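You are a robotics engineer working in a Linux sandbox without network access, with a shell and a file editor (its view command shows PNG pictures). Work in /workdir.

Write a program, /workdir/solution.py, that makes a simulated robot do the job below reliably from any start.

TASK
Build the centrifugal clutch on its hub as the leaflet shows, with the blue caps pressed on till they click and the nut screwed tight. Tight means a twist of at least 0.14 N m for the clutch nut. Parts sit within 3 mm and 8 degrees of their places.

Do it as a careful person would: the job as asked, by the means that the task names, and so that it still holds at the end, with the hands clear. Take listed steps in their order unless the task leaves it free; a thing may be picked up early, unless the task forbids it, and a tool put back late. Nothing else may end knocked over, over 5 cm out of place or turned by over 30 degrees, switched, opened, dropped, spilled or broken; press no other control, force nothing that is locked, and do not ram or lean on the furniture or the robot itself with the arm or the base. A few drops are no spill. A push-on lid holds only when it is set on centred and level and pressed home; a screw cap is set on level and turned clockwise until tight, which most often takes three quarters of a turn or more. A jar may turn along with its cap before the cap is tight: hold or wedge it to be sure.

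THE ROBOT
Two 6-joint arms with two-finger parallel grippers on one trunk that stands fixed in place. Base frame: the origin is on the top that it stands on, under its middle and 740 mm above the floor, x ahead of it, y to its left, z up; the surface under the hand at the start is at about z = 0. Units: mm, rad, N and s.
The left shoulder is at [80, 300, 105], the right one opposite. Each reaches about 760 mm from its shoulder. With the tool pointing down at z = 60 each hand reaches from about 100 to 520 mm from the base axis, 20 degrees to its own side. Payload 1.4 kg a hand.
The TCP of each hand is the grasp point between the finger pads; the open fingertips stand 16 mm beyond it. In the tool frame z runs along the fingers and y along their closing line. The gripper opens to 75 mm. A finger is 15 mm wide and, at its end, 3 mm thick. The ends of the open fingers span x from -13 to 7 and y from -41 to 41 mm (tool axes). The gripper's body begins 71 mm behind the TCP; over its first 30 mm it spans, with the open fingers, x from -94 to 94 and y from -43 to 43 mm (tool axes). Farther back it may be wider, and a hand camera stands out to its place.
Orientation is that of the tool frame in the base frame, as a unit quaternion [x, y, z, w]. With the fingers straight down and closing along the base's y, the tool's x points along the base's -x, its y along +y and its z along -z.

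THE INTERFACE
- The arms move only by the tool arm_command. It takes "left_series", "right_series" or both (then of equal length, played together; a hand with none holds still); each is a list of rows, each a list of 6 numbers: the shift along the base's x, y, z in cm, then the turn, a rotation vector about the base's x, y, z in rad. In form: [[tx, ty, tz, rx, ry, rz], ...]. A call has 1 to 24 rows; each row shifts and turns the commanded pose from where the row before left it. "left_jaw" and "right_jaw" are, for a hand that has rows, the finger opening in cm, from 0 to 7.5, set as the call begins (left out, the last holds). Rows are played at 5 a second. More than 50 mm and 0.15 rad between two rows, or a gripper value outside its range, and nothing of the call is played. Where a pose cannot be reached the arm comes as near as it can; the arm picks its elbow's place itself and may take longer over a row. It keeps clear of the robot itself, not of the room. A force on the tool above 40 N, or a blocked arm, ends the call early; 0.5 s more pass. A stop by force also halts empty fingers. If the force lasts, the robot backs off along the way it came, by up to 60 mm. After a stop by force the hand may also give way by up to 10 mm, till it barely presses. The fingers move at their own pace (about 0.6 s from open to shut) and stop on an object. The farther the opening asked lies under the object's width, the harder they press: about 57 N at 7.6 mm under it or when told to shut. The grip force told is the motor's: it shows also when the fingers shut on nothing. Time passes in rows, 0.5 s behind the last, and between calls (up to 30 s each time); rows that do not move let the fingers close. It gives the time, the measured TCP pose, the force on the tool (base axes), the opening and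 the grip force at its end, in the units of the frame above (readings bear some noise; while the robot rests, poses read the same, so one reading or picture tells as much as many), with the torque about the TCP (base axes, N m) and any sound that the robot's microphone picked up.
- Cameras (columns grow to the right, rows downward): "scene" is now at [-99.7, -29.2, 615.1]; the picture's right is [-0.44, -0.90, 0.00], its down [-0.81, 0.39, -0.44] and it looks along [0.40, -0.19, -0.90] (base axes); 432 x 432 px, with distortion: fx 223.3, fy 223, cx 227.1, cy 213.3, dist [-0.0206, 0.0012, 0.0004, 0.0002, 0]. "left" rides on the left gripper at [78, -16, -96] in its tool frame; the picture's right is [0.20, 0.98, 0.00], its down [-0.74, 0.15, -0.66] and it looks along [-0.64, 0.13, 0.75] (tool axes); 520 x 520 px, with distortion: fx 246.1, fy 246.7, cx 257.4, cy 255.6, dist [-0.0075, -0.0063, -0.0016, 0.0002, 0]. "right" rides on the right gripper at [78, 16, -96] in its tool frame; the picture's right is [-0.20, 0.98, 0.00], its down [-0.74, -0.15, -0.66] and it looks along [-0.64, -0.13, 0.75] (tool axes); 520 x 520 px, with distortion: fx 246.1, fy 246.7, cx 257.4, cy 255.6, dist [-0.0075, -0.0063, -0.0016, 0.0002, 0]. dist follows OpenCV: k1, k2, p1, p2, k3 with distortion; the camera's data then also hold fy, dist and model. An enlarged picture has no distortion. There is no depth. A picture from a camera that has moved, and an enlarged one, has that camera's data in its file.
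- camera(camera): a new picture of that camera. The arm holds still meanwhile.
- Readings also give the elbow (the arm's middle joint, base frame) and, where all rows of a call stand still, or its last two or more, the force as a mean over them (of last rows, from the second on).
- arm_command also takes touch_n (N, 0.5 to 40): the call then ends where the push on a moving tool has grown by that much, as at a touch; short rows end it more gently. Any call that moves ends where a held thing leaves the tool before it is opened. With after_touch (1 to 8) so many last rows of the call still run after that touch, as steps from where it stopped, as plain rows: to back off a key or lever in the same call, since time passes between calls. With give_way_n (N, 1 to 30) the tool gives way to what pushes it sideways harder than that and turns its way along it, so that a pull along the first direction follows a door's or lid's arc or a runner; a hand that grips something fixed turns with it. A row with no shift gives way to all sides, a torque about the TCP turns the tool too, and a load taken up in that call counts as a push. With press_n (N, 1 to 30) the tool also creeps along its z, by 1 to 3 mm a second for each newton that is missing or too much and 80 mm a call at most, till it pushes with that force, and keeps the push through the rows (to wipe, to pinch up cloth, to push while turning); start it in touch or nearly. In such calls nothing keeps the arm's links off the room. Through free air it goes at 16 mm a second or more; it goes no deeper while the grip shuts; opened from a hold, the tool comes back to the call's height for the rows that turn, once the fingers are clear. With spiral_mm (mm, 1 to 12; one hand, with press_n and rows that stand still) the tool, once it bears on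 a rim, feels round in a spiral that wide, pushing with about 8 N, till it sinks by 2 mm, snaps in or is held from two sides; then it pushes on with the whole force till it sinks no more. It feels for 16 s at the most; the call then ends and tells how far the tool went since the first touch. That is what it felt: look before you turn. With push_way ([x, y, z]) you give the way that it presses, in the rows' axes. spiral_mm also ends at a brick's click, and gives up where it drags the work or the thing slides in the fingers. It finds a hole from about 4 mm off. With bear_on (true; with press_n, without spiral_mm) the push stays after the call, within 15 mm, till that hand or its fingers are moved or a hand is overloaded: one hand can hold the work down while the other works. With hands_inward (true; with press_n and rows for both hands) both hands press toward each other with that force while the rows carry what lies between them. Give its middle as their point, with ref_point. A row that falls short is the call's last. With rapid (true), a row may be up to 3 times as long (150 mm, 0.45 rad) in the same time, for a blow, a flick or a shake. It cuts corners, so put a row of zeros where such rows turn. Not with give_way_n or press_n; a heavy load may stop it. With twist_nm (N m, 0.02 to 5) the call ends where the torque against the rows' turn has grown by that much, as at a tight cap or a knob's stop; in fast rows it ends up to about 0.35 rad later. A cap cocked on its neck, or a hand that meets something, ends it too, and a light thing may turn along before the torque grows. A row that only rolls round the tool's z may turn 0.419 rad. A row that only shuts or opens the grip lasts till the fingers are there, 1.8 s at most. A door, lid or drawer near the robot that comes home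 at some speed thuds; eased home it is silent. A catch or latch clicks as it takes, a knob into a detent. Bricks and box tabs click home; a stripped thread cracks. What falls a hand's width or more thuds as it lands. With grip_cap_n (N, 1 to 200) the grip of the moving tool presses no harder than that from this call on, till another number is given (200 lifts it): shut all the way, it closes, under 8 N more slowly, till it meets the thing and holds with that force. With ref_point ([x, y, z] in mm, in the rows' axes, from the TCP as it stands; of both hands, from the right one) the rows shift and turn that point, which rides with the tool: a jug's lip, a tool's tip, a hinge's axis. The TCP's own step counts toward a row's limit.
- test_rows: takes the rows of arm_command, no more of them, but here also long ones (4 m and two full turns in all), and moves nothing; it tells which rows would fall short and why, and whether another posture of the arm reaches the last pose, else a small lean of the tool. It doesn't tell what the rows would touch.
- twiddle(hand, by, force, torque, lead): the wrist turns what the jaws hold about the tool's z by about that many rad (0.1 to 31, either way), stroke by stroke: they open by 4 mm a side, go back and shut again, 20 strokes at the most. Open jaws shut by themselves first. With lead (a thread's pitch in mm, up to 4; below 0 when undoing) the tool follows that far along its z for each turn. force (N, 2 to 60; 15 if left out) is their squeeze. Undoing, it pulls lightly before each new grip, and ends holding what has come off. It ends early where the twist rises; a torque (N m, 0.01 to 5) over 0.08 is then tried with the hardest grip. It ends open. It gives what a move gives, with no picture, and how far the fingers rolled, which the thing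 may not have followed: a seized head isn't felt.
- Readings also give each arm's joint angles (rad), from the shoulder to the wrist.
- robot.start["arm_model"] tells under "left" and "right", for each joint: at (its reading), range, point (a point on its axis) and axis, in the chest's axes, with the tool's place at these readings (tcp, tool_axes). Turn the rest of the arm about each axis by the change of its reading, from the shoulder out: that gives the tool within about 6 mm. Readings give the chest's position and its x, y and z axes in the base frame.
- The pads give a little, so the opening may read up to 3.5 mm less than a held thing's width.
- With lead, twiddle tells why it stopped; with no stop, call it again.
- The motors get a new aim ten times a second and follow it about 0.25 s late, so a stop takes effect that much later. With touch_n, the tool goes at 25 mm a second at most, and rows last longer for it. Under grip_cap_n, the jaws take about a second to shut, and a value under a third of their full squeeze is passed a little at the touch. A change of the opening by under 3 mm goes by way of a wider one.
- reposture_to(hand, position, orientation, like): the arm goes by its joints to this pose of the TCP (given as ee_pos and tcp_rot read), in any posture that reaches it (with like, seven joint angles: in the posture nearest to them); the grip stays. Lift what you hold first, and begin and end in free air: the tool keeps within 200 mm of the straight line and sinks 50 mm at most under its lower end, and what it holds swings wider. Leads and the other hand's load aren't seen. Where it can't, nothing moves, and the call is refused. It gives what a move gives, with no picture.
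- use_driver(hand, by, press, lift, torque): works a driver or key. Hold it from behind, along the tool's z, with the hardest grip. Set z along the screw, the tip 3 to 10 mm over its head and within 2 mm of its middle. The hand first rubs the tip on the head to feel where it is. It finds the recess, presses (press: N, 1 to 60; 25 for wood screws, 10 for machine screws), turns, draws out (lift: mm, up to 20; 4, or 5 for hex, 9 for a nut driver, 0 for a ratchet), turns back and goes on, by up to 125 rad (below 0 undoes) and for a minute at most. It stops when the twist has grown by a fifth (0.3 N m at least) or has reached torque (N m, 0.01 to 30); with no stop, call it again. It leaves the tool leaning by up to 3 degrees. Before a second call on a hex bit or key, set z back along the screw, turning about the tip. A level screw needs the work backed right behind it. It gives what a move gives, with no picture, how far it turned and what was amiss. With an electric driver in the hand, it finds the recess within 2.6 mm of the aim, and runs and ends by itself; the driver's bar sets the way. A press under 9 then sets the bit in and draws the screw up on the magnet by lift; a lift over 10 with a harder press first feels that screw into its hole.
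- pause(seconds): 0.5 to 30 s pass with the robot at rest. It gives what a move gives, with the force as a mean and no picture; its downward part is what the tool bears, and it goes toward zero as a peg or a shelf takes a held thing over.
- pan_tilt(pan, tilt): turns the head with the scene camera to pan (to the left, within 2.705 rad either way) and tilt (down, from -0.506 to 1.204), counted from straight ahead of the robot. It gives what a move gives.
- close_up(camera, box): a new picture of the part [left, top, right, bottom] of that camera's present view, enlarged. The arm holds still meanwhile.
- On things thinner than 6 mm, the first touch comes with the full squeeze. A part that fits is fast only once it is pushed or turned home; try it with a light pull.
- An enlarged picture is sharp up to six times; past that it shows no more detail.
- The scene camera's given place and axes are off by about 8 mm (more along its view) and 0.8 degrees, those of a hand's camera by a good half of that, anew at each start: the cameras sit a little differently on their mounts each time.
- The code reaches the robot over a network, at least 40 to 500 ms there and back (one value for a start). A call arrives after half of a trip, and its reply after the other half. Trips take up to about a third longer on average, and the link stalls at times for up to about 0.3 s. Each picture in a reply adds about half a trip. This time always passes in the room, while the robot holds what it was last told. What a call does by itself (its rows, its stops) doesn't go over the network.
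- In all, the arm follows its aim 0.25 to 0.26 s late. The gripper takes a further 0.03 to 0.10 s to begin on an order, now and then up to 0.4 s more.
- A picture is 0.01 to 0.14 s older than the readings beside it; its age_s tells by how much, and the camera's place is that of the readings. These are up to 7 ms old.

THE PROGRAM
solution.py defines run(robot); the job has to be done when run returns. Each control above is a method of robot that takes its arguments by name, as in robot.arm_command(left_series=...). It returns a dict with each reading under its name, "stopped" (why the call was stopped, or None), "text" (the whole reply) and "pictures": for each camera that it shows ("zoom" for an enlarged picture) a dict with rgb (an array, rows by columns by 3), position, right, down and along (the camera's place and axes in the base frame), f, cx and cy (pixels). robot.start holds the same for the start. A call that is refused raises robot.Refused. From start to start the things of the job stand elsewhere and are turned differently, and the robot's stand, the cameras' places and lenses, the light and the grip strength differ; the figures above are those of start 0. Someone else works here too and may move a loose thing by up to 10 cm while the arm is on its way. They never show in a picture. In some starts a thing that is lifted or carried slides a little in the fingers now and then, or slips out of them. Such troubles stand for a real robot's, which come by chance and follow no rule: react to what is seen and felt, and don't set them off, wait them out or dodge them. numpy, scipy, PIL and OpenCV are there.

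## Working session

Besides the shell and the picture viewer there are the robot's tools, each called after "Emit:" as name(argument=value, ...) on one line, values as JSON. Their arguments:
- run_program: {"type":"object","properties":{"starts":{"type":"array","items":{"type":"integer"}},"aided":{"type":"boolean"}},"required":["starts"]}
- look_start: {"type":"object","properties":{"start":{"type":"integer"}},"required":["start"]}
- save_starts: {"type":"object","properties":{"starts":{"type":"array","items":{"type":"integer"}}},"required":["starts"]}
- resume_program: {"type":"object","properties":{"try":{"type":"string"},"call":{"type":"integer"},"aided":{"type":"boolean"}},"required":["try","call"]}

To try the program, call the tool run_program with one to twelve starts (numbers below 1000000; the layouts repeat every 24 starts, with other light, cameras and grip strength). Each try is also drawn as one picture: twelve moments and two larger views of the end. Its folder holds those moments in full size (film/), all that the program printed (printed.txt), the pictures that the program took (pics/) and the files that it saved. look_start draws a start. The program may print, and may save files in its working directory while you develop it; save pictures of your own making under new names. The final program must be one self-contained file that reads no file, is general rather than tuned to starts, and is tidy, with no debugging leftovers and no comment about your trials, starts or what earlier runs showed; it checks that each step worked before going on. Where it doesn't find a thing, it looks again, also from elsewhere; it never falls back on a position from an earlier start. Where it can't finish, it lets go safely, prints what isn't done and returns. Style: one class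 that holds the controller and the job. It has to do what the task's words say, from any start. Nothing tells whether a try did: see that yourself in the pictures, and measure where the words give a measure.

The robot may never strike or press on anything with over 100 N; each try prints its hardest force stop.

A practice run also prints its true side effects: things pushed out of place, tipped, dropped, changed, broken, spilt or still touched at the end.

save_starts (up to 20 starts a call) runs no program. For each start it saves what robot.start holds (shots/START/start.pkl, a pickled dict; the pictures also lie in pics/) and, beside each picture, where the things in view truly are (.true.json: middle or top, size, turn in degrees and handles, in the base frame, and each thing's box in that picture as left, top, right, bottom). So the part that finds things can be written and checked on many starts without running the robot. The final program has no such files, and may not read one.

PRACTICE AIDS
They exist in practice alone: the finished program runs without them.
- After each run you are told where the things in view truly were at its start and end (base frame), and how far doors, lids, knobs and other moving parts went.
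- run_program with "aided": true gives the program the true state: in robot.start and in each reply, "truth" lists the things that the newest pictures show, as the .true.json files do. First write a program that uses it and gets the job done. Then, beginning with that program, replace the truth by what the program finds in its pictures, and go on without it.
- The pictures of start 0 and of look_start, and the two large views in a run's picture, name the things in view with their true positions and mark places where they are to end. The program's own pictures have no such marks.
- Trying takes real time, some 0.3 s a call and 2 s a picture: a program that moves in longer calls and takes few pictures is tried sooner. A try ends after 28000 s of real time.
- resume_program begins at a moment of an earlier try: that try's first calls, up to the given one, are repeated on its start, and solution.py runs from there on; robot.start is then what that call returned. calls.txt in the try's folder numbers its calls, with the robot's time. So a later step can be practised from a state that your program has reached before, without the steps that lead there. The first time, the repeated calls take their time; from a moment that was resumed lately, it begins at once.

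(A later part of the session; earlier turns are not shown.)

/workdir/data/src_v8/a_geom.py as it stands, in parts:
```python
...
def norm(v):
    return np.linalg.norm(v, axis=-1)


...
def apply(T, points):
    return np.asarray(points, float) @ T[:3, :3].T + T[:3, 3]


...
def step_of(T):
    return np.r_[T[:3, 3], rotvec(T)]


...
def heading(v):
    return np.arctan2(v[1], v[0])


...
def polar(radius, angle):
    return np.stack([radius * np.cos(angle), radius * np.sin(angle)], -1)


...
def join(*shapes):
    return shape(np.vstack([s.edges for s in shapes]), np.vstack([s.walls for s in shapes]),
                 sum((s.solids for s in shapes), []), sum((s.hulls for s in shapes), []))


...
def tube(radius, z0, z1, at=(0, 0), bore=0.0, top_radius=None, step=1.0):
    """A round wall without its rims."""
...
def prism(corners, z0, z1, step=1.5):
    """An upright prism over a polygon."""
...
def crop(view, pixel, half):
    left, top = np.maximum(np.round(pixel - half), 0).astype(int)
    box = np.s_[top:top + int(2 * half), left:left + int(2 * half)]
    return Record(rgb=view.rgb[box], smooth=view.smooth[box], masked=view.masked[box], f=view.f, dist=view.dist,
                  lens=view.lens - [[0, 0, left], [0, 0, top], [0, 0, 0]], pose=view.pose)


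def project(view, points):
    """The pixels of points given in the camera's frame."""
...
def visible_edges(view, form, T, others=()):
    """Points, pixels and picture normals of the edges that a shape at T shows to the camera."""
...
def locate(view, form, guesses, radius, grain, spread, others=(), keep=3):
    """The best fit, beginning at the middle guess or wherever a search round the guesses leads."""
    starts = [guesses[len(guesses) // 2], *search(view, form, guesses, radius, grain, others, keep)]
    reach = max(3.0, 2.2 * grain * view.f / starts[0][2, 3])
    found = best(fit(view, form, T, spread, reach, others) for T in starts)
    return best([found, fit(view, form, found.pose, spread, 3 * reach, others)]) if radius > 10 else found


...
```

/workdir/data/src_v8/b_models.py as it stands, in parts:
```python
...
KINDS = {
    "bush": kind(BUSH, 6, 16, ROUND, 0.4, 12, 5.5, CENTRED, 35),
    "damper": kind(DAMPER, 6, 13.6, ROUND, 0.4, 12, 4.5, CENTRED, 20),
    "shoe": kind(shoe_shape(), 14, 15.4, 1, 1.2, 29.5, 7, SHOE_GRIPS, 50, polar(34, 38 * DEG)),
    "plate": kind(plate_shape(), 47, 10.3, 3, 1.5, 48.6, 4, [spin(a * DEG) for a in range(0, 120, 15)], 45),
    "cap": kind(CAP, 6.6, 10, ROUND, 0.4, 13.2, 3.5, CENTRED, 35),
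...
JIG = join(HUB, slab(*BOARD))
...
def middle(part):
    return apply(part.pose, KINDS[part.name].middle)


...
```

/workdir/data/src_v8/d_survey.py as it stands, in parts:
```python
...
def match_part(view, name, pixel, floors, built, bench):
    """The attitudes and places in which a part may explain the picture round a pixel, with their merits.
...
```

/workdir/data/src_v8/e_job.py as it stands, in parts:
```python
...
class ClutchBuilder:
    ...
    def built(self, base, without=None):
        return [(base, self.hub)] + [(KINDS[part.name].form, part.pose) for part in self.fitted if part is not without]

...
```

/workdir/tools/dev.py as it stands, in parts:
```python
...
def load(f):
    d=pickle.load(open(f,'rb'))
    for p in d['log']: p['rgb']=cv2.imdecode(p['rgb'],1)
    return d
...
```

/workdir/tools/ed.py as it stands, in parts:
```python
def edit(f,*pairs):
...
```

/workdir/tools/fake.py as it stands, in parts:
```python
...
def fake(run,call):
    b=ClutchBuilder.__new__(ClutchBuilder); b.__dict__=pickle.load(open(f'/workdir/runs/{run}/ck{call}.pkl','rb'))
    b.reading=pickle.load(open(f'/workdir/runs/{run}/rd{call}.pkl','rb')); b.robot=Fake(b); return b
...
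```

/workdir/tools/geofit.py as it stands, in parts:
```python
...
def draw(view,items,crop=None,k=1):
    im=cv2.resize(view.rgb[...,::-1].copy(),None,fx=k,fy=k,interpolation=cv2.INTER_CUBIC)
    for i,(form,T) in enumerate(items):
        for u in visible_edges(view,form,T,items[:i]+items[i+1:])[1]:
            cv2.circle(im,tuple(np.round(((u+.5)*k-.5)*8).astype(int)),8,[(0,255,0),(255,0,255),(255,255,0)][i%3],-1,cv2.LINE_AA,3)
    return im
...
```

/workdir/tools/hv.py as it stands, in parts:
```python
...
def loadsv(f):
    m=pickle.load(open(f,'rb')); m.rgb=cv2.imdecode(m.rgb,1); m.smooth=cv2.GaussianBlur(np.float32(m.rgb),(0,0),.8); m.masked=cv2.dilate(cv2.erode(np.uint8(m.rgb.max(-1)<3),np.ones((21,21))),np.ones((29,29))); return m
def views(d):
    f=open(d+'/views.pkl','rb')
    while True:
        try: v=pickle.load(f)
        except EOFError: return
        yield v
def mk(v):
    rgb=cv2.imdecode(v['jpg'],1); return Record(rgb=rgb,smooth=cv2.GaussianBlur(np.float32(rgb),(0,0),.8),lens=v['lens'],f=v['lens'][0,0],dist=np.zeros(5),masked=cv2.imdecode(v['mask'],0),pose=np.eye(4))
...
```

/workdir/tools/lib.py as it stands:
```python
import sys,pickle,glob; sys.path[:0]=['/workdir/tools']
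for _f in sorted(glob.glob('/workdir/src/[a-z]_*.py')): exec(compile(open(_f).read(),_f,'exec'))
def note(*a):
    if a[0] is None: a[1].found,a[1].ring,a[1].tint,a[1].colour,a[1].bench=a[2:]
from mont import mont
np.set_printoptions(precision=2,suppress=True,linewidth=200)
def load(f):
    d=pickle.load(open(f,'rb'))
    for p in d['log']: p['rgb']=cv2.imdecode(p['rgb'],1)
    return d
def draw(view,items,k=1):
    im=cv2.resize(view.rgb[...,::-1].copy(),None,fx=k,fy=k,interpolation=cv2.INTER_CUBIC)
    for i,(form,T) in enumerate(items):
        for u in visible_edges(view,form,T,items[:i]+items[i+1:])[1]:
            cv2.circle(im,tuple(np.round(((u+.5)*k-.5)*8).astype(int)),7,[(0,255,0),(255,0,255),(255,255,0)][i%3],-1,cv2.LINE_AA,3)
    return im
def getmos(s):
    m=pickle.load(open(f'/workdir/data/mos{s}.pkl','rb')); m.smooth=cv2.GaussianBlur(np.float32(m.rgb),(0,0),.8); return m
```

View /workdir/view/m1.png

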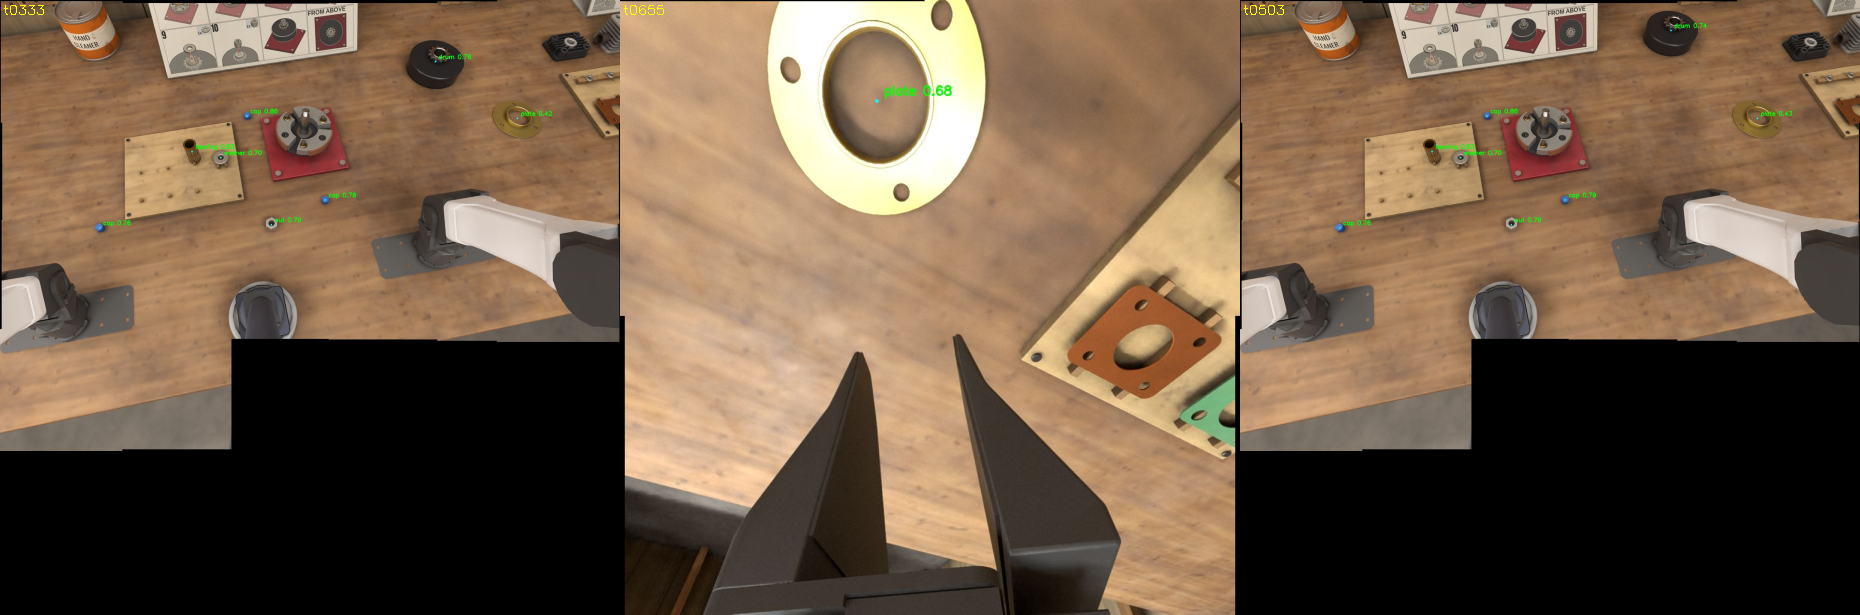

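View /workdir/view/m.png

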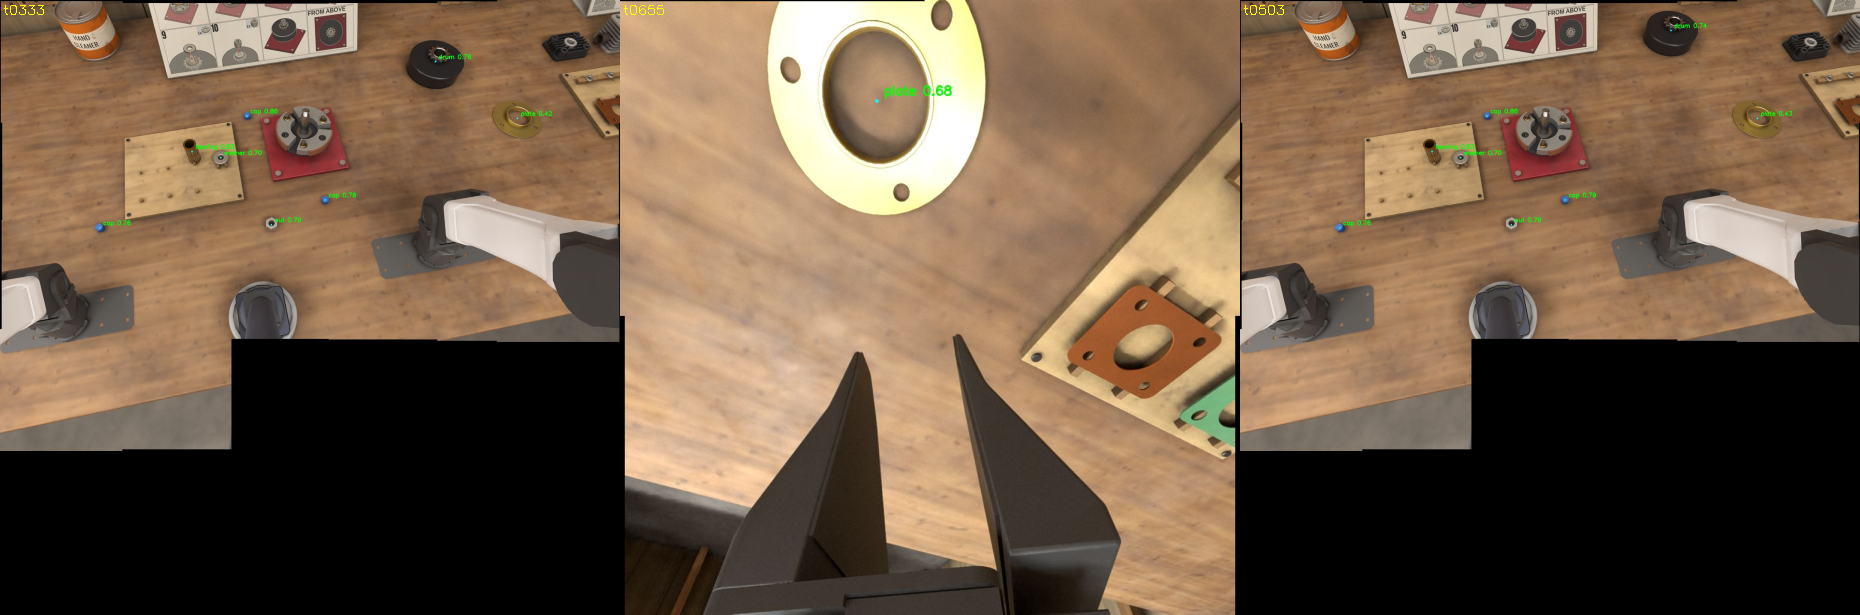

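```bash
cd /workdir && tools/v.sh 053_start239 3 520 518 524 526; cat tools/hv.py | head -30; sed -n '/^def edge_/,$p' src/a_geom.py | head -5; grep -n "^def " src/a_geom.py | tr '\n' ' '; for d in runs/05[23]*; do awk '/pick drum/{f=1} /INSPECT drum/{f=0} f&&/ load /{printf "%s ", $3} END{print ""}' $d/trace.txt; done
```

```text
import sys,time,glob,os; sys.path.insert(0,'/workdir/tools')
from fake import *
import lib
def loadsv(f):
    m=pickle.load(open(f,'rb')); m.rgb=cv2.imdecode(m.rgb,1); m.smooth=cv2.GaussianBlur(np.float32(m.rgb),(0,0),.8); m.masked=cv2.dilate(cv2.erode(np.uint8(m.rgb.max(-1)<3),np.ones((21,21))),np.ones((29,29))); return m
def views(d):
    f=open(d+'/views.pkl','rb')
    while True:
        try: v=pickle.load(f)
        except EOFError: return
        yield v
def mk(v):
    rgb=cv2.imdecode(v['jpg'],1); return Record(rgb=rgb,smooth=cv2.GaussianBlur(np.float32(rgb),(0,0),.8),lens=v['lens'],f=v['lens'][0,0],dist=np.zeros(5),masked=cv2.imdecode(v['mask'],0),pose=np.eye(4))
if __name__=='__main__':
  B2=join(BEARING,*[rim(11.4,z) for z in (4.2,21.9,26.2,43.9)])
  for d in sorted(glob.glob('runs/04[1-8]*')):
    if not os.path.exists(d+'/trace.txt'): continue
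    for l in open(d+'/trace.txt'):
        if ' close bearing' in l:
            m,p=pickle.load(open(f'{d}/cl{l.split()[0]}.pkl','rb')); m.smooth=cv2.GaussianBlur(np.float32(m.rgb),(0,0),.8); ck=pickle.load(open(glob.glob(d+'/ck*')[0],'rb')); o=[]
            for F in (BEARING,B2):
                KINDS['bearing'].form=F
                f=sorted(match_part(m,p.name,project(m,apply(inv(m.pose),middle(p))),ck['floors'],[(JIG,ck['hub'])],np.median(m.rgb,(0,1))),key=lambda q:-q.merit)
                o.append('%.2f t%d'%(f[0].merit,tipping(f[0].pose)) if f else '-')
            print(d[5:],l.strip()[:30],o)
  R=[]
  for d in sorted(glob.glob('runs/048*')):
    for v in views(d):
        if v['name']=='bearing' and v['found'].score>.4:
            m=mk(v); a,b=[fit(m,F,v['found'].pose,[2,2,2,.03,.03,.001],3) for F in (BEARING,B2)]
def edge_profiles(view, pixels, normals, reach):
    """The colour contrast across each edge point, for offsets from -reach to reach."""
    offsets = np.arange(-reach - 1, reach + 2)
    across = pixels[:, None] + offsets[:, None] * normals[:, None]
    side = (normals @ [[0, 1.3], [-1.3, 0]])[:, None]
23:def norm(v): 27:def unit(v): 31:def rot(vector): 36:def rotvec(R): 40:def pose(R=None, p=(0, 0, 0)): 48:def shift(x, y, z): 52:def spin(angle): 56:def inv(T): 60:def apply(T, points): 64:def nudge(step): 69:def step_of(T): 73:def swing(a, b): 81:def angle_between(a, b): 85:def heading(v): 89:def wrap(angle, period=2 * np.pi): 93:def polar(radius, angle): 101:def shape(edges=(), walls=(), solids=(), hulls=()): 106:def join(*shapes): 111:def lifted(form, z): 116:def fractions(length, step): 121:def line(a, b, step=1.5): 127:def rim(radius, z, at=(0, 0)): 132:def tube(radius, z0, z1, at=(0, 0), bore=0.0, top_radius=None, step=1.0): 143:def prism(corners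, z0, z1, step=1.5): 158:def outline(form, eye): 177:def hidden(form, points, eye, margin): 207:def make_view(picture): 218:def crop(view, pixel, half): 225:def project(view, points): 238:def on_plane(view, pixels, z): 245:def sample(image, pixels): 251:def in_picture(view, pixels, border=3): 258:def visible_edges(view, form, T, others=()): 274:def edge_profiles(view, pixels, normals, reach): 284:def nearest_edges(view, pixels, normals, reach): 297:def fit(view, form, T, spread, reach, others=(), prior=None): 329:def edge_field(image): 338:def match_edges(field, pixels, normals, centre): 348:def search(view, form, guesses, radius, grain, others=(), keep=3): 371:def locate(view, form, guesses, radius, grain, spread, others=(), keep=3): 379:def best(fits): 0.56 0.57 0.55 
0.69 0.66 0.64 0.62 0.63 
0.59 0.50 0.64 
0.67 0.60 0.59 
0.65 0.63 0.62 
0.58 0.65 0.65 
0.74 0.73 0.75 
0.64 0.67 0.68 
0.66 0.58 0.60 
0.59 0.61 0.51 0.69 0.67 

0.78 0.74 0.75 
0.64 0.65 0.67 
0.67 0.64 0.62 
0.77 0.76 0.81 
0.64 0.62 0.62 
0.65 0.69 0.70 
0.61 0.60 0.61 
0.57 0.53 0.69 
0.61 0.63 0.64 
0.74 0.68 0.71 
0.63 0.65 0.68 
0.59 0.57 0.60 
0.53 0.43 0.52 0.54 0.55 
```

View /workdir/view/m.png

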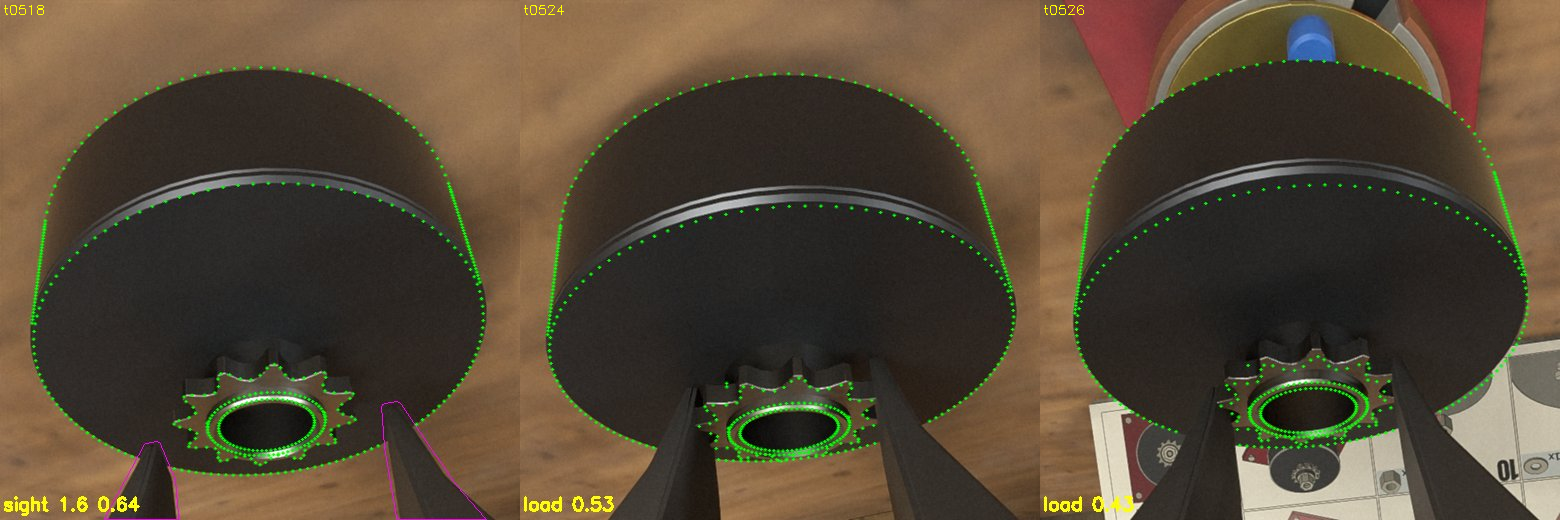

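```bash
cd /workdir && sed -n '/^def plate_shape/,/^def kind/p' src/b_models.py | head -24; sed -n 125,142p src/a_geom.py; sed -n 158,205p src/a_geom.py; sed -n 258,380p src/a_geom.py; grep -n "views" tools/harness.py | cut -c1-330
```

```text
def plate_shape():
    holes = [rim(4.16, 1.7, polar(PIN_CIRCLE, 120 * k * DEG)) for k in range(3)]
    return join(tube(47.08, 0, 1.7, bore=22.1), rim(47.08, 1.7), tube(24.3, 1.7, 10.3, bore=22.1),
                rim(24.3, 10.3), rim(22.1, 10.3), rim(22.1, 0.4), *holes)


def drum_shape():
    teeth = (np.arange(48) // 4 * 30 + np.tile([-11, -2, 2, 11], 12)) * DEG
    sprocket = prism(polar(np.tile([18, 22.7, 22.7, 18], 12), teeth), 41.5, 46, 2.5)
    sprocket.edges = sprocket.edges[sprocket.edges[:, 2] > 45.9]
    return join(tube(55.5, 0, 32), rim(55.5, 0), rim(54.9, 32.8), sprocket,
                tube(14.6, 33, 47.5), rim(14.6, 47.5), rim(11.9, 47.5))


def turns_of(count):
    return np.array([spin(2 * np.pi * k / count) for k in range(count)])


def kind(form, radius, height, turns, grain, width, tip, grips, force, foot=(0, 0), sag=0):


def rim(radius, z, at=(0, 0)):
    a = 2 * np.pi * fractions(18 * np.sqrt(radius), 1)
    return shape(np.c_[at + polar(radius, a), np.full(len(a), z), polar(1, a + np.pi / 2), 0 * a])


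def tube(radius, z0, z1, at=(0, 0), bore=0.0, top_radius=None, step=1.0):
    """A round wall without its rims."""
    top_radius = radius if top_radius is None else top_radius
    slope = (radius - top_radius) / (z1 - z0)
    walls = [(*at, radius + t * (top_radius - radius), z0 + t * (z1 - z0), slope)
             for t in fractions(z1 - z0, step)]
    solid = Record(at=np.array(at, float), radius=min(radius, top_radius), bore=bore,
                   z0=z0, z1=z1, inside=None)
    return shape(walls=walls, solids=[solid])


def outline(form, eye):
    """Points and tangents of all the edges and contours of a shape seen from eye."""
    found = [form.edges]
    if len(form.walls):
        at, (radius, z, slope) = form.walls[:, :2], form.walls[:, 2:].T
        cosine = (radius - slope * (eye[2] - z)) / np.maximum(norm(eye[:2] - at), 1e-6)
        seen = np.abs(cosine) < 0.95
        for side in (-1, 1):
            out = polar(1, heading((eye[:2] - at).T) + side * np.arccos(np.clip(cosine, -1, 1)))
            tangent = unit(np.c_[-slope[:, None] * out, np.ones(len(z))])
            found.append(np.c_[at + radius[:, None] * out, z, tangent][seen])
    for hull in form.hulls:
        rays = (hull - eye) @ swing(Z, unit(hull.mean(0) - eye))
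        ring = hull[cv2.convexHull(np.float32(rays[:, :2] / rays[:, 2:] * 1000), returnPoints=False)[:, 0]]
        found += [line(a, b, 0.8).edges for a, b in zip(ring, np.roll(ring, -1, 0))
                  if max(a[2], b[2]) > hull[:, 2].min() + 1]
    return np.vstack(found)


def hidden(form, points, eye, margin):
    """Which points have one of the shape's solids, grown by margin, between them and eye."""
    ray = eye - points
    rise = np.where(np.abs(ray[:, 2]) < 1e-6, 1e-6, ray[:, 2])
    run = np.maximum((ray[:, :2] ** 2).sum(1), 1e-9)
    result = np.zeros(len(points), bool)
    for solid in form.solids:
        ta, tb = (solid.z0 + 0.1 - points[:, 2]) / rise, (solid.z1 - 0.1 - points[:, 2]) / rise
        t0, t1 = np.maximum(np.minimum(ta, tb), 0), np.minimum(np.maximum(ta, tb), 1)
        start = points[:, :2] - solid.at
        nearest = np.clip(-(start * ray[:, :2]).sum(1) / run, t0, t1)
        hit = (t0 < t1) & (norm(start + nearest[:, None] * ray[:, :2]) < solid.radius + margin)
        if hit.any() and (solid.bore or solid.inside is not None):
            t = t0[hit, None] + (t1 - t0)[hit, None] * np.linspace(0, 1, 12)
            path = start[hit, None] + t[..., None] * ray[hit, None, :2]
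            if solid.inside is None:
                hit[hit] = norm(path).max(1) > solid.bore - margin
            else:
                cell = np.clip(np.round(4 * (path + solid.radius)), 0, len(solid.inside) - 1).astype(int)
                hit[hit] = solid.inside[cell[..., 1], cell[..., 0]].any(1)
        result |= hit
    for hull in form.hulls if margin > 0 else ():
        faces = ConvexHull(hull).equations
        outside, rate = points @ faces[:, :3].T + faces[:, 3] - margin, ray @ faces[:, :3].T + 1e-9
        result |= np.where(rate < 0, -outside / rate, 0).max(1) < np.where(rate > 0, -outside / rate, 1).min(1)
    return result


# ---------------------------------------------------------------- pictures
def visible_edges(view, form, T, others=()):
    """Points, pixels and picture normals of the edges that a shape at T shows to the camera."""
    eye = inv(T)[:3, 3]
    edges = outline(form, eye)
    points = apply(T, edges[:, :3])
    pixels = project(view, points)
    along = project(view, points + edges[:, 3:] @ T[:3, :3].T * 0.1) - pixels
    keep = in_picture(view, pixels) & (points[:, 2] > 20)
    keep &= norm(along) > 0.02 * view.f / np.maximum(points[:, 2], 20)
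    keep[keep] = ~hidden(form, edges[keep, :3], eye, -0.1)
    for other, where in others:
        back = inv(where)
        keep[keep] = ~hidden(other, apply(back, points[keep]), back[:3, 3], 0.6)
    return edges[keep, :3], pixels[keep], unit(along[keep]) @ [[0, 1], [-1, 0]]


def edge_profiles(view, pixels, normals, reach):
    """The colour contrast across each edge point, for offsets from -reach to reach."""
    offsets = np.arange(-reach - 1, reach + 2)
    across = pixels[:, None] + offsets[:, None] * normals[:, None]
    side = (normals @ [[0, 1.3], [-1.3, 0]])[:, None]
    colour = sum(sample(view.smooth, across + k * side) for k in (-1, 0, 1)) / 3
    level = colour[:, 1:-1].mean(-1)
    return norm(colour[:, 2:] - colour[:, :-2]) / np.sqrt((level + 25) / 125) / 2


def nearest_edges(view, pixels, normals, reach):
    """For each point the offset of the likeliest picture edge, and how much it counts."""
    span = int(np.ceil(reach)) + 1
    contrast = edge_profiles(view, pixels, normals, span)
    before, here, after = contrast[:, :-2], contrast[:, 1:-1], contrast[:, 2:]
    offsets = np.arange(1 - span, span)
    strength = np.where((here >= before) & (here > after), np.clip(here - 1.3, 0, None), 0)
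    strength = strength / (strength + 2.5)
    best = (strength * np.exp(-(offsets / (0.8 * reach)) ** 2)).argmax(1)
    a, b, c, weight = (v[np.arange(len(best)), best] for v in (before, here, after, strength))
    return offsets[best] + np.clip((c - a) / np.maximum(2 * (2 * b - a - c), 1e-6), -0.5, 0.5), weight


def fit(view, form, T, spread, reach, others=(), prior=None):
    """Fit a shape's pose T (camera frame) to the picture's edges.

    spread holds the six standard deviations of the pose about prior in the shape's own axes,
    and reach is how many pixels the first guess may be off. Of the shape's edges, shown is the share
    that nothing else hides, and the score is the share of those that the picture confirms.
    """
    prior = T if prior is None else prior
    stiffness = np.diag(1 / np.square(spread)) if np.ndim(spread) == 1 else np.linalg.inv(spread)
    reaches = [max(2.5, reach * 0.62 ** k) for k in range(3 + int(np.log(max(reach / 2.5, 1)) / 0.48))]
    for reach in reaches:
        points, pixels, normals = visible_edges(view, form, T, others)
        if len(points) < 12:
            return Record(pose=prior, score=0.0, shown=0.0, info=np.zeros((6, 6)))
        offset, weight = nearest_edges(view, pixels, normals, reach)
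        seen = apply(T, points)
        pull = np.c_[normals, -(normals * seen[:, :2]).sum(1) / seen[:, 2]] * view.f / seen[:, 2:]
        pull = pull @ T[:3, :3]
        J = np.c_[pull, np.cross(points, pull)]
        drift, step = step_of(inv(prior) @ T), np.zeros(6)
        for scale in (0.6, 0.4, 0.3):
            w = weight / (1 + ((offset - J @ step) / (scale * reach)) ** 2) ** 2 / (0.6 * reach) ** 2
            info = J.T @ (J * w[:, None])
            step = np.linalg.solve(info + stiffness, J.T @ (w * offset) - stiffness @ drift)
        T = T @ nudge(step)
    eye = inv(T)[:3, 3]
    crowded = np.exp(-cdist(pixels, pixels, "sqeuclidean") * (T[2, 3] / view.f / 1.7) ** 2).sum(1)
    score = np.average(np.minimum(1.5 * weight, 1) * np.exp(-((offset - J @ step) / 1.3) ** 2), weights=1 / crowded)
    shown = len(points) / max(np.sum(~hidden(form, outline(form, eye)[:, :3], eye, -0.1)), 1)
    return Record(pose=T, score=score, shown=shown, info=info)


def edge_field(image):
    """Per pixel the edge direction as a doubled-angle vector, long where the edge is clear."""
    image = cv2.GaussianBlur(np.float32(image), (0, 0), 0.7)
    gx, gy = (cv2.Sobel(image, -1, dx, 1 - dx, scale=1 / 8) for dx in (1, 0))
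    xx, yy, xy = (gx * gx).sum(-1), (gy * gy).sum(-1), (gx * gy).sum(-1)
    floor = 0.4 * (image.mean(-1) + 25)
    return np.dstack([xx - yy, 2 * xy]) / (xx + yy + floor)[..., None]


def match_edges(field, pixels, normals, centre):
    """For each place of the field, how well edges drawn round centre match when moved there."""
    half = int(np.abs(pixels - centre).max()) + 2
    cells = np.round(pixels - centre).astype(int) + half
    kernel = np.zeros((2 * half + 1, 2 * half + 1, 2), np.float32)
    np.add.at(kernel, (cells[:, 1], cells[:, 0]), polar(1 / len(cells), 2 * heading(normals.T)))
    return sum(cv2.filter2D(field[..., k], -1, kernel[..., k], borderType=cv2.BORDER_CONSTANT)
               for k in (0, 1))


def search(view, form, guesses, radius, grain, others=(), keep=3):
    """The best poses among the guesses (camera frame), each slid sideways by up to radius."""
    scale = min(1.0, guesses[0][2, 3] / view.f / grain)
    field = edge_field(cv2.resize(view.rgb, None, fx=scale, fy=scale, interpolation=cv2.INTER_AREA))
    field[cv2.resize(view.masked, field.shape[1::-1], interpolation=cv2.INTER_NEAREST) > 0] = 0
    grid = np.dstack(np.meshgrid(np.arange(field.shape[1]), np.arange(field.shape[0])))
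    unmasked = Record(**{**vars(view), "masked": np.zeros_like(view.masked)})
    found = []
    for T in guesses:
        points, pixels, normals = visible_edges(unmasked, form, T, others)
        if len(points) < 12:
            continue
        pixels = (pixels + 0.5) * scale - 0.5
        centre, cell = np.round(pixels.mean(0)), apply(T, points.mean(0))[2] / view.f / scale
        away = norm(grid - centre) * cell / radius
        score = np.where(away < 1, match_edges(field, pixels, normals, centre) * (1 - 0.15 * away ** 2), -1)
        for _ in range(keep):
            row, column = np.unravel_index(score.argmax(), score.shape)
            found.append((score[row, column], shift(*(grid[row, column] - centre) * cell, 0) @ T))
            score[max(row - 3, 0):row + 4, max(column - 3, 0):column + 4] = -1
    return [T for _, T in sorted(found, key=lambda item: -item[0])[:keep]]


def locate(view, form, guesses, radius, grain, spread, others=(), keep=3):
    """The best fit, beginning at the middle guess or wherever a search round the guesses leads."""
    starts = [guesses[len(guesses) // 2], *search(view, form, guesses, radius, grain, others, keep)]
    reach = max(3.0, 2.2 * grain * view.f / starts[0][2, 3])
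    found = best(fit(view, form, T, spread, reach, others) for T in starts)
    return best([found, fit(view, form, found.pose, spread, 3 * reach, others)]) if radius > 10 else found


def best(fits):
    return max(fits, key=lambda found: found.score)
46:    with open('views.pkl','ab') as f: pickle.dump(dict(call=S.calls,tag=tag,name=name[0] if name else 'hub',jpg=cv2.imencode('.jpg',view.rgb,[1,96,cv2.IMWRITE_JPEG_SAMPLING_FACTOR,cv2.IMWRITE_JPEG_SAMPLING_FACTOR_444])[1],lens=view.lens,mask=cv2.imencode('.png',view.masked)[1],guess=guess,found=found),f)
```

```bash
cd /workdir && cat > /tmp/d.py <<'E'
import sys; sys.path.insert(0,'/workdir/tools')
from hv import *
V=[v for d in sorted(glob.glob('runs/05[23]*')) for v in views(d) if v['name']=='drum' and v['found'].score>.4]
pickle.dump(V,open('/tmp/drumviews.pkl','wb')); print(len(V))
ims=[]
for v in V[::len(V)//8][:8]:
    m=mk(v); T=v['found'].pose; eye=inv(T)[:3,3]; a=heading(eye)
    for da in (0,1.15):
        c=project(m,apply(T,np.r_[polar(55,a+da),31])).ravel()
        M=np.array([[4,0,120-4*c[0]],[0,4,120-4*c[1]]]); im=cv2.warpAffine(np.uint8(255*(m.rgb[...,::-1]/255)**.6),M,(240,240),flags=cv2.INTER_CUBIC)
        for (r,z),col in (((54.9,32.8),(0,255,0)),((55.5,30),(0,0,255))):
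            aa=a+da+np.linspace(-.3,.3,25)
            for u in project(m,apply(T,np.c_[polar(r,aa),0*aa+z])): cv2.circle(im,tuple((M@np.r_[u,1]).round().astype(int)),1,col,-1)
        ims.append(im)
cv2.imwrite('view/m.png',np.vstack([np.hstack(ims[0::2]),np.hstack(ims[1::2])]))
E
python3 /tmp/d.py
```

```text
153
```

View /workdir/view/m.png

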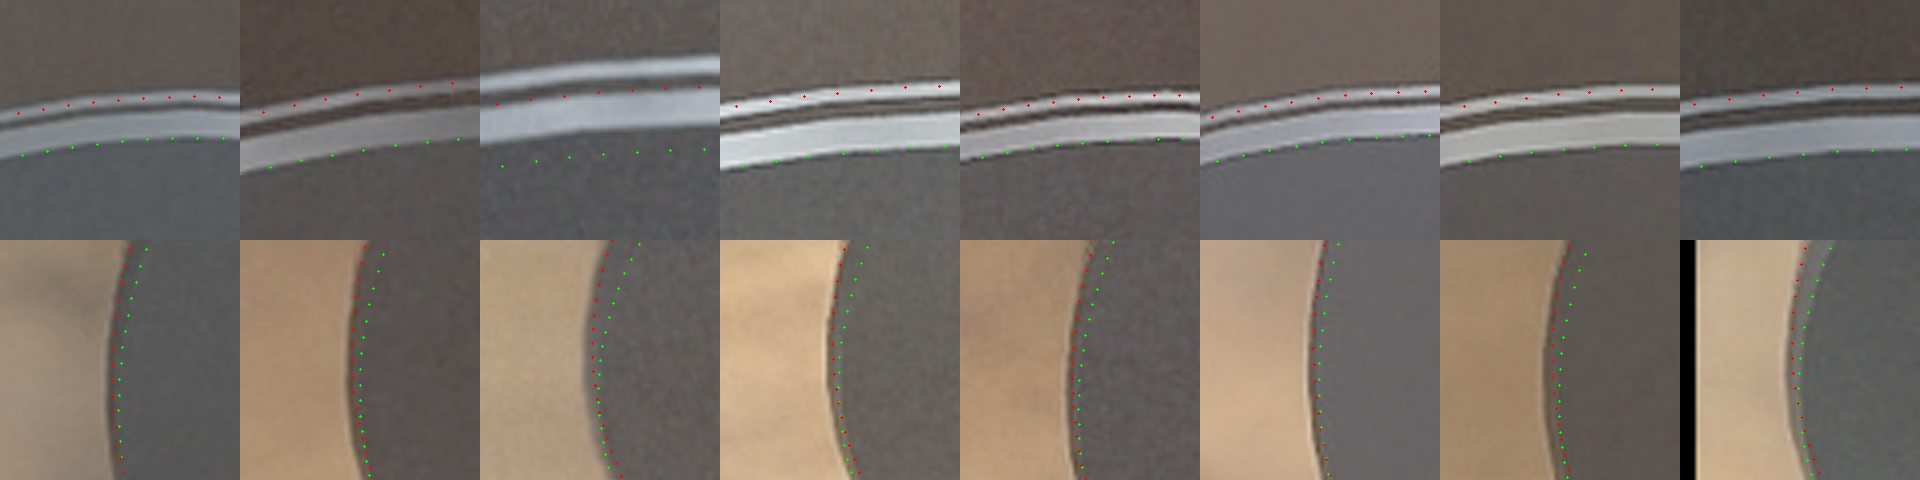

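```bash
cd /workdir && nproc; grep -h "INSPECT drum" runs/05[23]*/trace.txt | tr -d '[]' | awk '{x+=$4;y+=$5;z+=$6;zz+=$6*$6;n++}END{print x/n,y/n,z/n,sqrt(zz/n)}'; cat > /tmp/d2.py <<'E'
import sys; sys.path.insert(0,'/workdir/tools')
from hv import *
from multiprocessing import Pool
cv2.setNumThreads(1)
V=pickle.load(open('/tmp/drumviews.pkl','rb'))[::2]; M=[mk(v) for v in V]
def form(p):
    R,rb,rt,zt,ri,ro,zs,a1,a2,r1,r2,zb,ph=p
    teeth=(np.arange(48)//4*30+ph+np.tile([-a1,-a2,a2,a1],12))*DEG
    s=prism(polar(np.tile([ri,ro,ro,ri],12),teeth),41.5,zs,2.5); s.edges=s.edges[s.edges[:,2]>zs-.1]
    return join(tube(R,0,zt-.8),rim(rb,0),rim(rt,zt),s,tube(r1,33,zb),rim(r1,zb),rim(r2,zb))
def hand(v):
    return []
def one(a):
    i,p,T=a; F=form(p); f=fit(M[i],F,T,[3,3,3,.04,.04,.05],4); f=fit(M[i],F,f.pose,[3,3,3,.04,.04,.05],2.5); return f.score,f.pose
p=np.array([55.5,55.5,54.9,32.8,18,22.7,46,11,2,14.6,11.9,47.5,0]); st=np.array([.3,.3,.3,.3,.4,.3,.3,1.5,.7,.25,.25,.3,1])
T0=[v['found'].pose for v in V]; Ts=list(T0)
def ev(p):
    r=pool.map(one,[(i,p,T) for i,T in enumerate(Ts)]); return np.mean([s for s,_ in r]),[T for _,T in r]
with Pool(3) as pool:
    b,Ts=ev(p); print(b); t=time.time()
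    for it in range(8):
        for k in range(12):
            for s in (1,-1):
                q=p.copy(); q[k]+=s*st[k]; c,T=ev(q)
                if c>b+.0005: p,b,Ts=q,c,T; break
        b,Ts=ev(p)
        print(it,'%.3f'%b,p,'scale %.4f'%np.mean([norm(apply(T,30*Z))/norm(apply(U,30*Z)) for T,U in zip(Ts,T0)]),flush=True)
        if time.time()-t>420: break
E
OMP_NUM_THREADS=1 OPENBLAS_NUM_THREADS=1 python3 /tmp/d2.py
```

```text
2
-0.443478 -0.404348 -0.882609 0.9
0.6592548475126967
0 0.731 [55.8  55.5  55.2  32.5  18.4  23.   45.7  11.    2.   14.35 12.15 47.8   0.  ] scale 1.0041
1 0.755 [55.8 55.5 55.2 32.5 18.  23.  45.7 11.   2.  14.6 11.9 47.8  0. ] scale 1.0037
2 0.755 [55.8 55.5 55.2 32.5 18.  23.  45.7 11.   2.  14.6 11.9 47.8  0. ] scale 1.0037
3 0.755 [55.8 55.5 55.2 32.5 18.  23.  45.7 11.   2.  14.6 11.9 47.8  0. ] scale 1.0037
4 0.755 [55.8 55.5 55.2 32.5 18.  23.  45.7 11.   2.  14.6 11.9 47.8  0. ] scale 1.0037
5 0.755 [55.8 55.5 55.2 32.5 18.  23.  45.7 11.   2.  14.6 11.9 47.8  0. ] scale 1.0037
6 0.755 [55.8 55.5 55.2 32.5 18.  23.  45.7 11.   2.  14.6 11.9 47.8  0. ] scale 1.0037
7 0.755 [55.8 55.5 55.2 32.5 18.  23.  45.7 11.   2.  14.6 11.9 47.8  0. ] scale 1.0037
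```

```bash
cd /workdir && cat > /tmp/e.py <<'E'
import sys; sys.path.insert(0,'/workdir/tools')
from ed import edit
edit('src/b_models.py','''[18, 22.7, 22.7, 18], 12), teeth), 41.5, 46, 2.5)''','''[17.95, 22.9, 22.9, 17.95], 12), teeth), 41.5, 45.5, 2.5)''','''> 45.9]''','''> 45.4]''',
'''join(tube(55.5, 0, 32), rim(55.5, 0), rim(54.9, 32.8), sprocket,
                tube(14.6, 33, 47.5), rim(14.6, 47.5), rim(11.9, 47.5))''','''join(tube(55.6, 0, 31.6), rim(55.3, 0), rim(55, 32.4), sprocket,
                tube(14.55, 33, 47.6), rim(14.55, 47.6), rim(11.85, 47.6))''')
E
python3 /tmp/e.py; cat > /tmp/d3.py <<'E'
import sys; sys.path.insert(0,'/workdir/tools')
from hv import *
V=pickle.load(open('/tmp/drumviews.pkl','rb'))
v=V[0]; m=mk(v); print(len(visible_edges(m,DRUM,v['found'].pose)[0]), np.sum(visible_edges(m,DRUM,v['found'].pose)[0][:,2]==0))
m=loadsv('runs/053_start238/sv333.pkl'); b=fake('053_start238',311); p=[p for p in b.loose if p.name=='plate'][0]
for f in match_part(m,'plate',project(m,apply(inv(m.pose),middle(p))),b.floors,b.built(JIG),np.array([165,120,90])): print(f.merit,f.found.score,f.found.shown,f.ring,f.tint,f.colour)
c=crop(m,project(m,apply(inv(m.pose),middle(p))),130); cv2.imwrite('view/m.png',np.hstack([draw(c,[],3),draw(c,[(KINDS['plate'].form,f.found.pose)],3)]))
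E
python3 /tmp/d3.py
```

```text
Traceback (most recent call last):
  File "/tmp/d3.py", line 4, in <module>
    v=V[0]; m=mk(v); print(len(visible_edges(m,DRUM,v['found'].pose)[0]), np.sum(visible_edges(m,DRUM,v['found'].pose)[0][:,2]==0))
                                               ^^^^
NameError: name 'DRUM' is not defined
```

View /workdir/view/m.png

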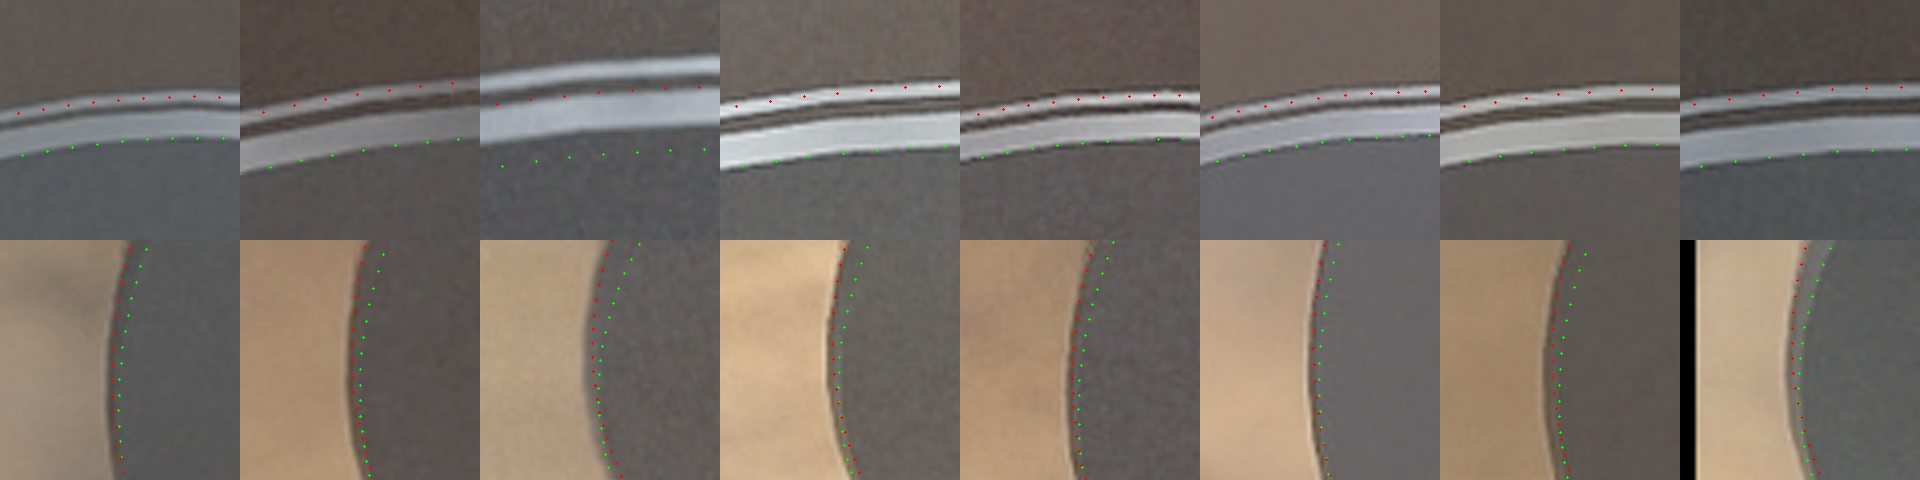

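```bash
cd /workdir && sed -i '/^v=V\[0\]/d' /tmp/d3.py && cat >> /tmp/d3.py <<'E'
R=[]
for v in V:
    if v['tag'].startswith('load'):
        m=mk(v); f=locate(m,KINDS['drum'].form,[v['guess']],7,1.5,[2,2,2,.03,.03,.05]); R.append([v['found'].score,f.score,*step_of(inv(v['found'].pose)@f.pose)[:3]])
R=np.array(R); print(R.mean(0),R.min(0)); print(R[R[:,0].argsort()[:8]])
E
python3 /tmp/d3.py
```

```text
0.4200363021281522 0.4200363021281522 1.0 0.9663765771423105 0.0 [125.07  97.06  48.86]
0.45201437261759086 0.45201437261759086 1.0 0.9745653417808001 0.0 [125.14  97.11  48.86]
[ 0.64  0.71 -0.05 -0.05  0.14] [ 0.43  0.47 -0.76 -0.35 -1.83]
[[ 0.43  0.71 -0.76  0.2  -0.73]
 [ 0.5   0.7  -0.19 -0.01  0.15]
 [ 0.51  0.73  0.17 -0.12 -1.83]
 [ 0.52  0.71 -0.18 -0.07 -0.01]
 [ 0.53  0.72 -0.13 -0.11  0.02]
 [ 0.53  0.74 -0.18 -0.05  0.14]
 [ 0.54  0.67 -0.22 -0.06 -0.14]
 [ 0.55  0.72  0.15 -0.12 -0.1 ]]
```

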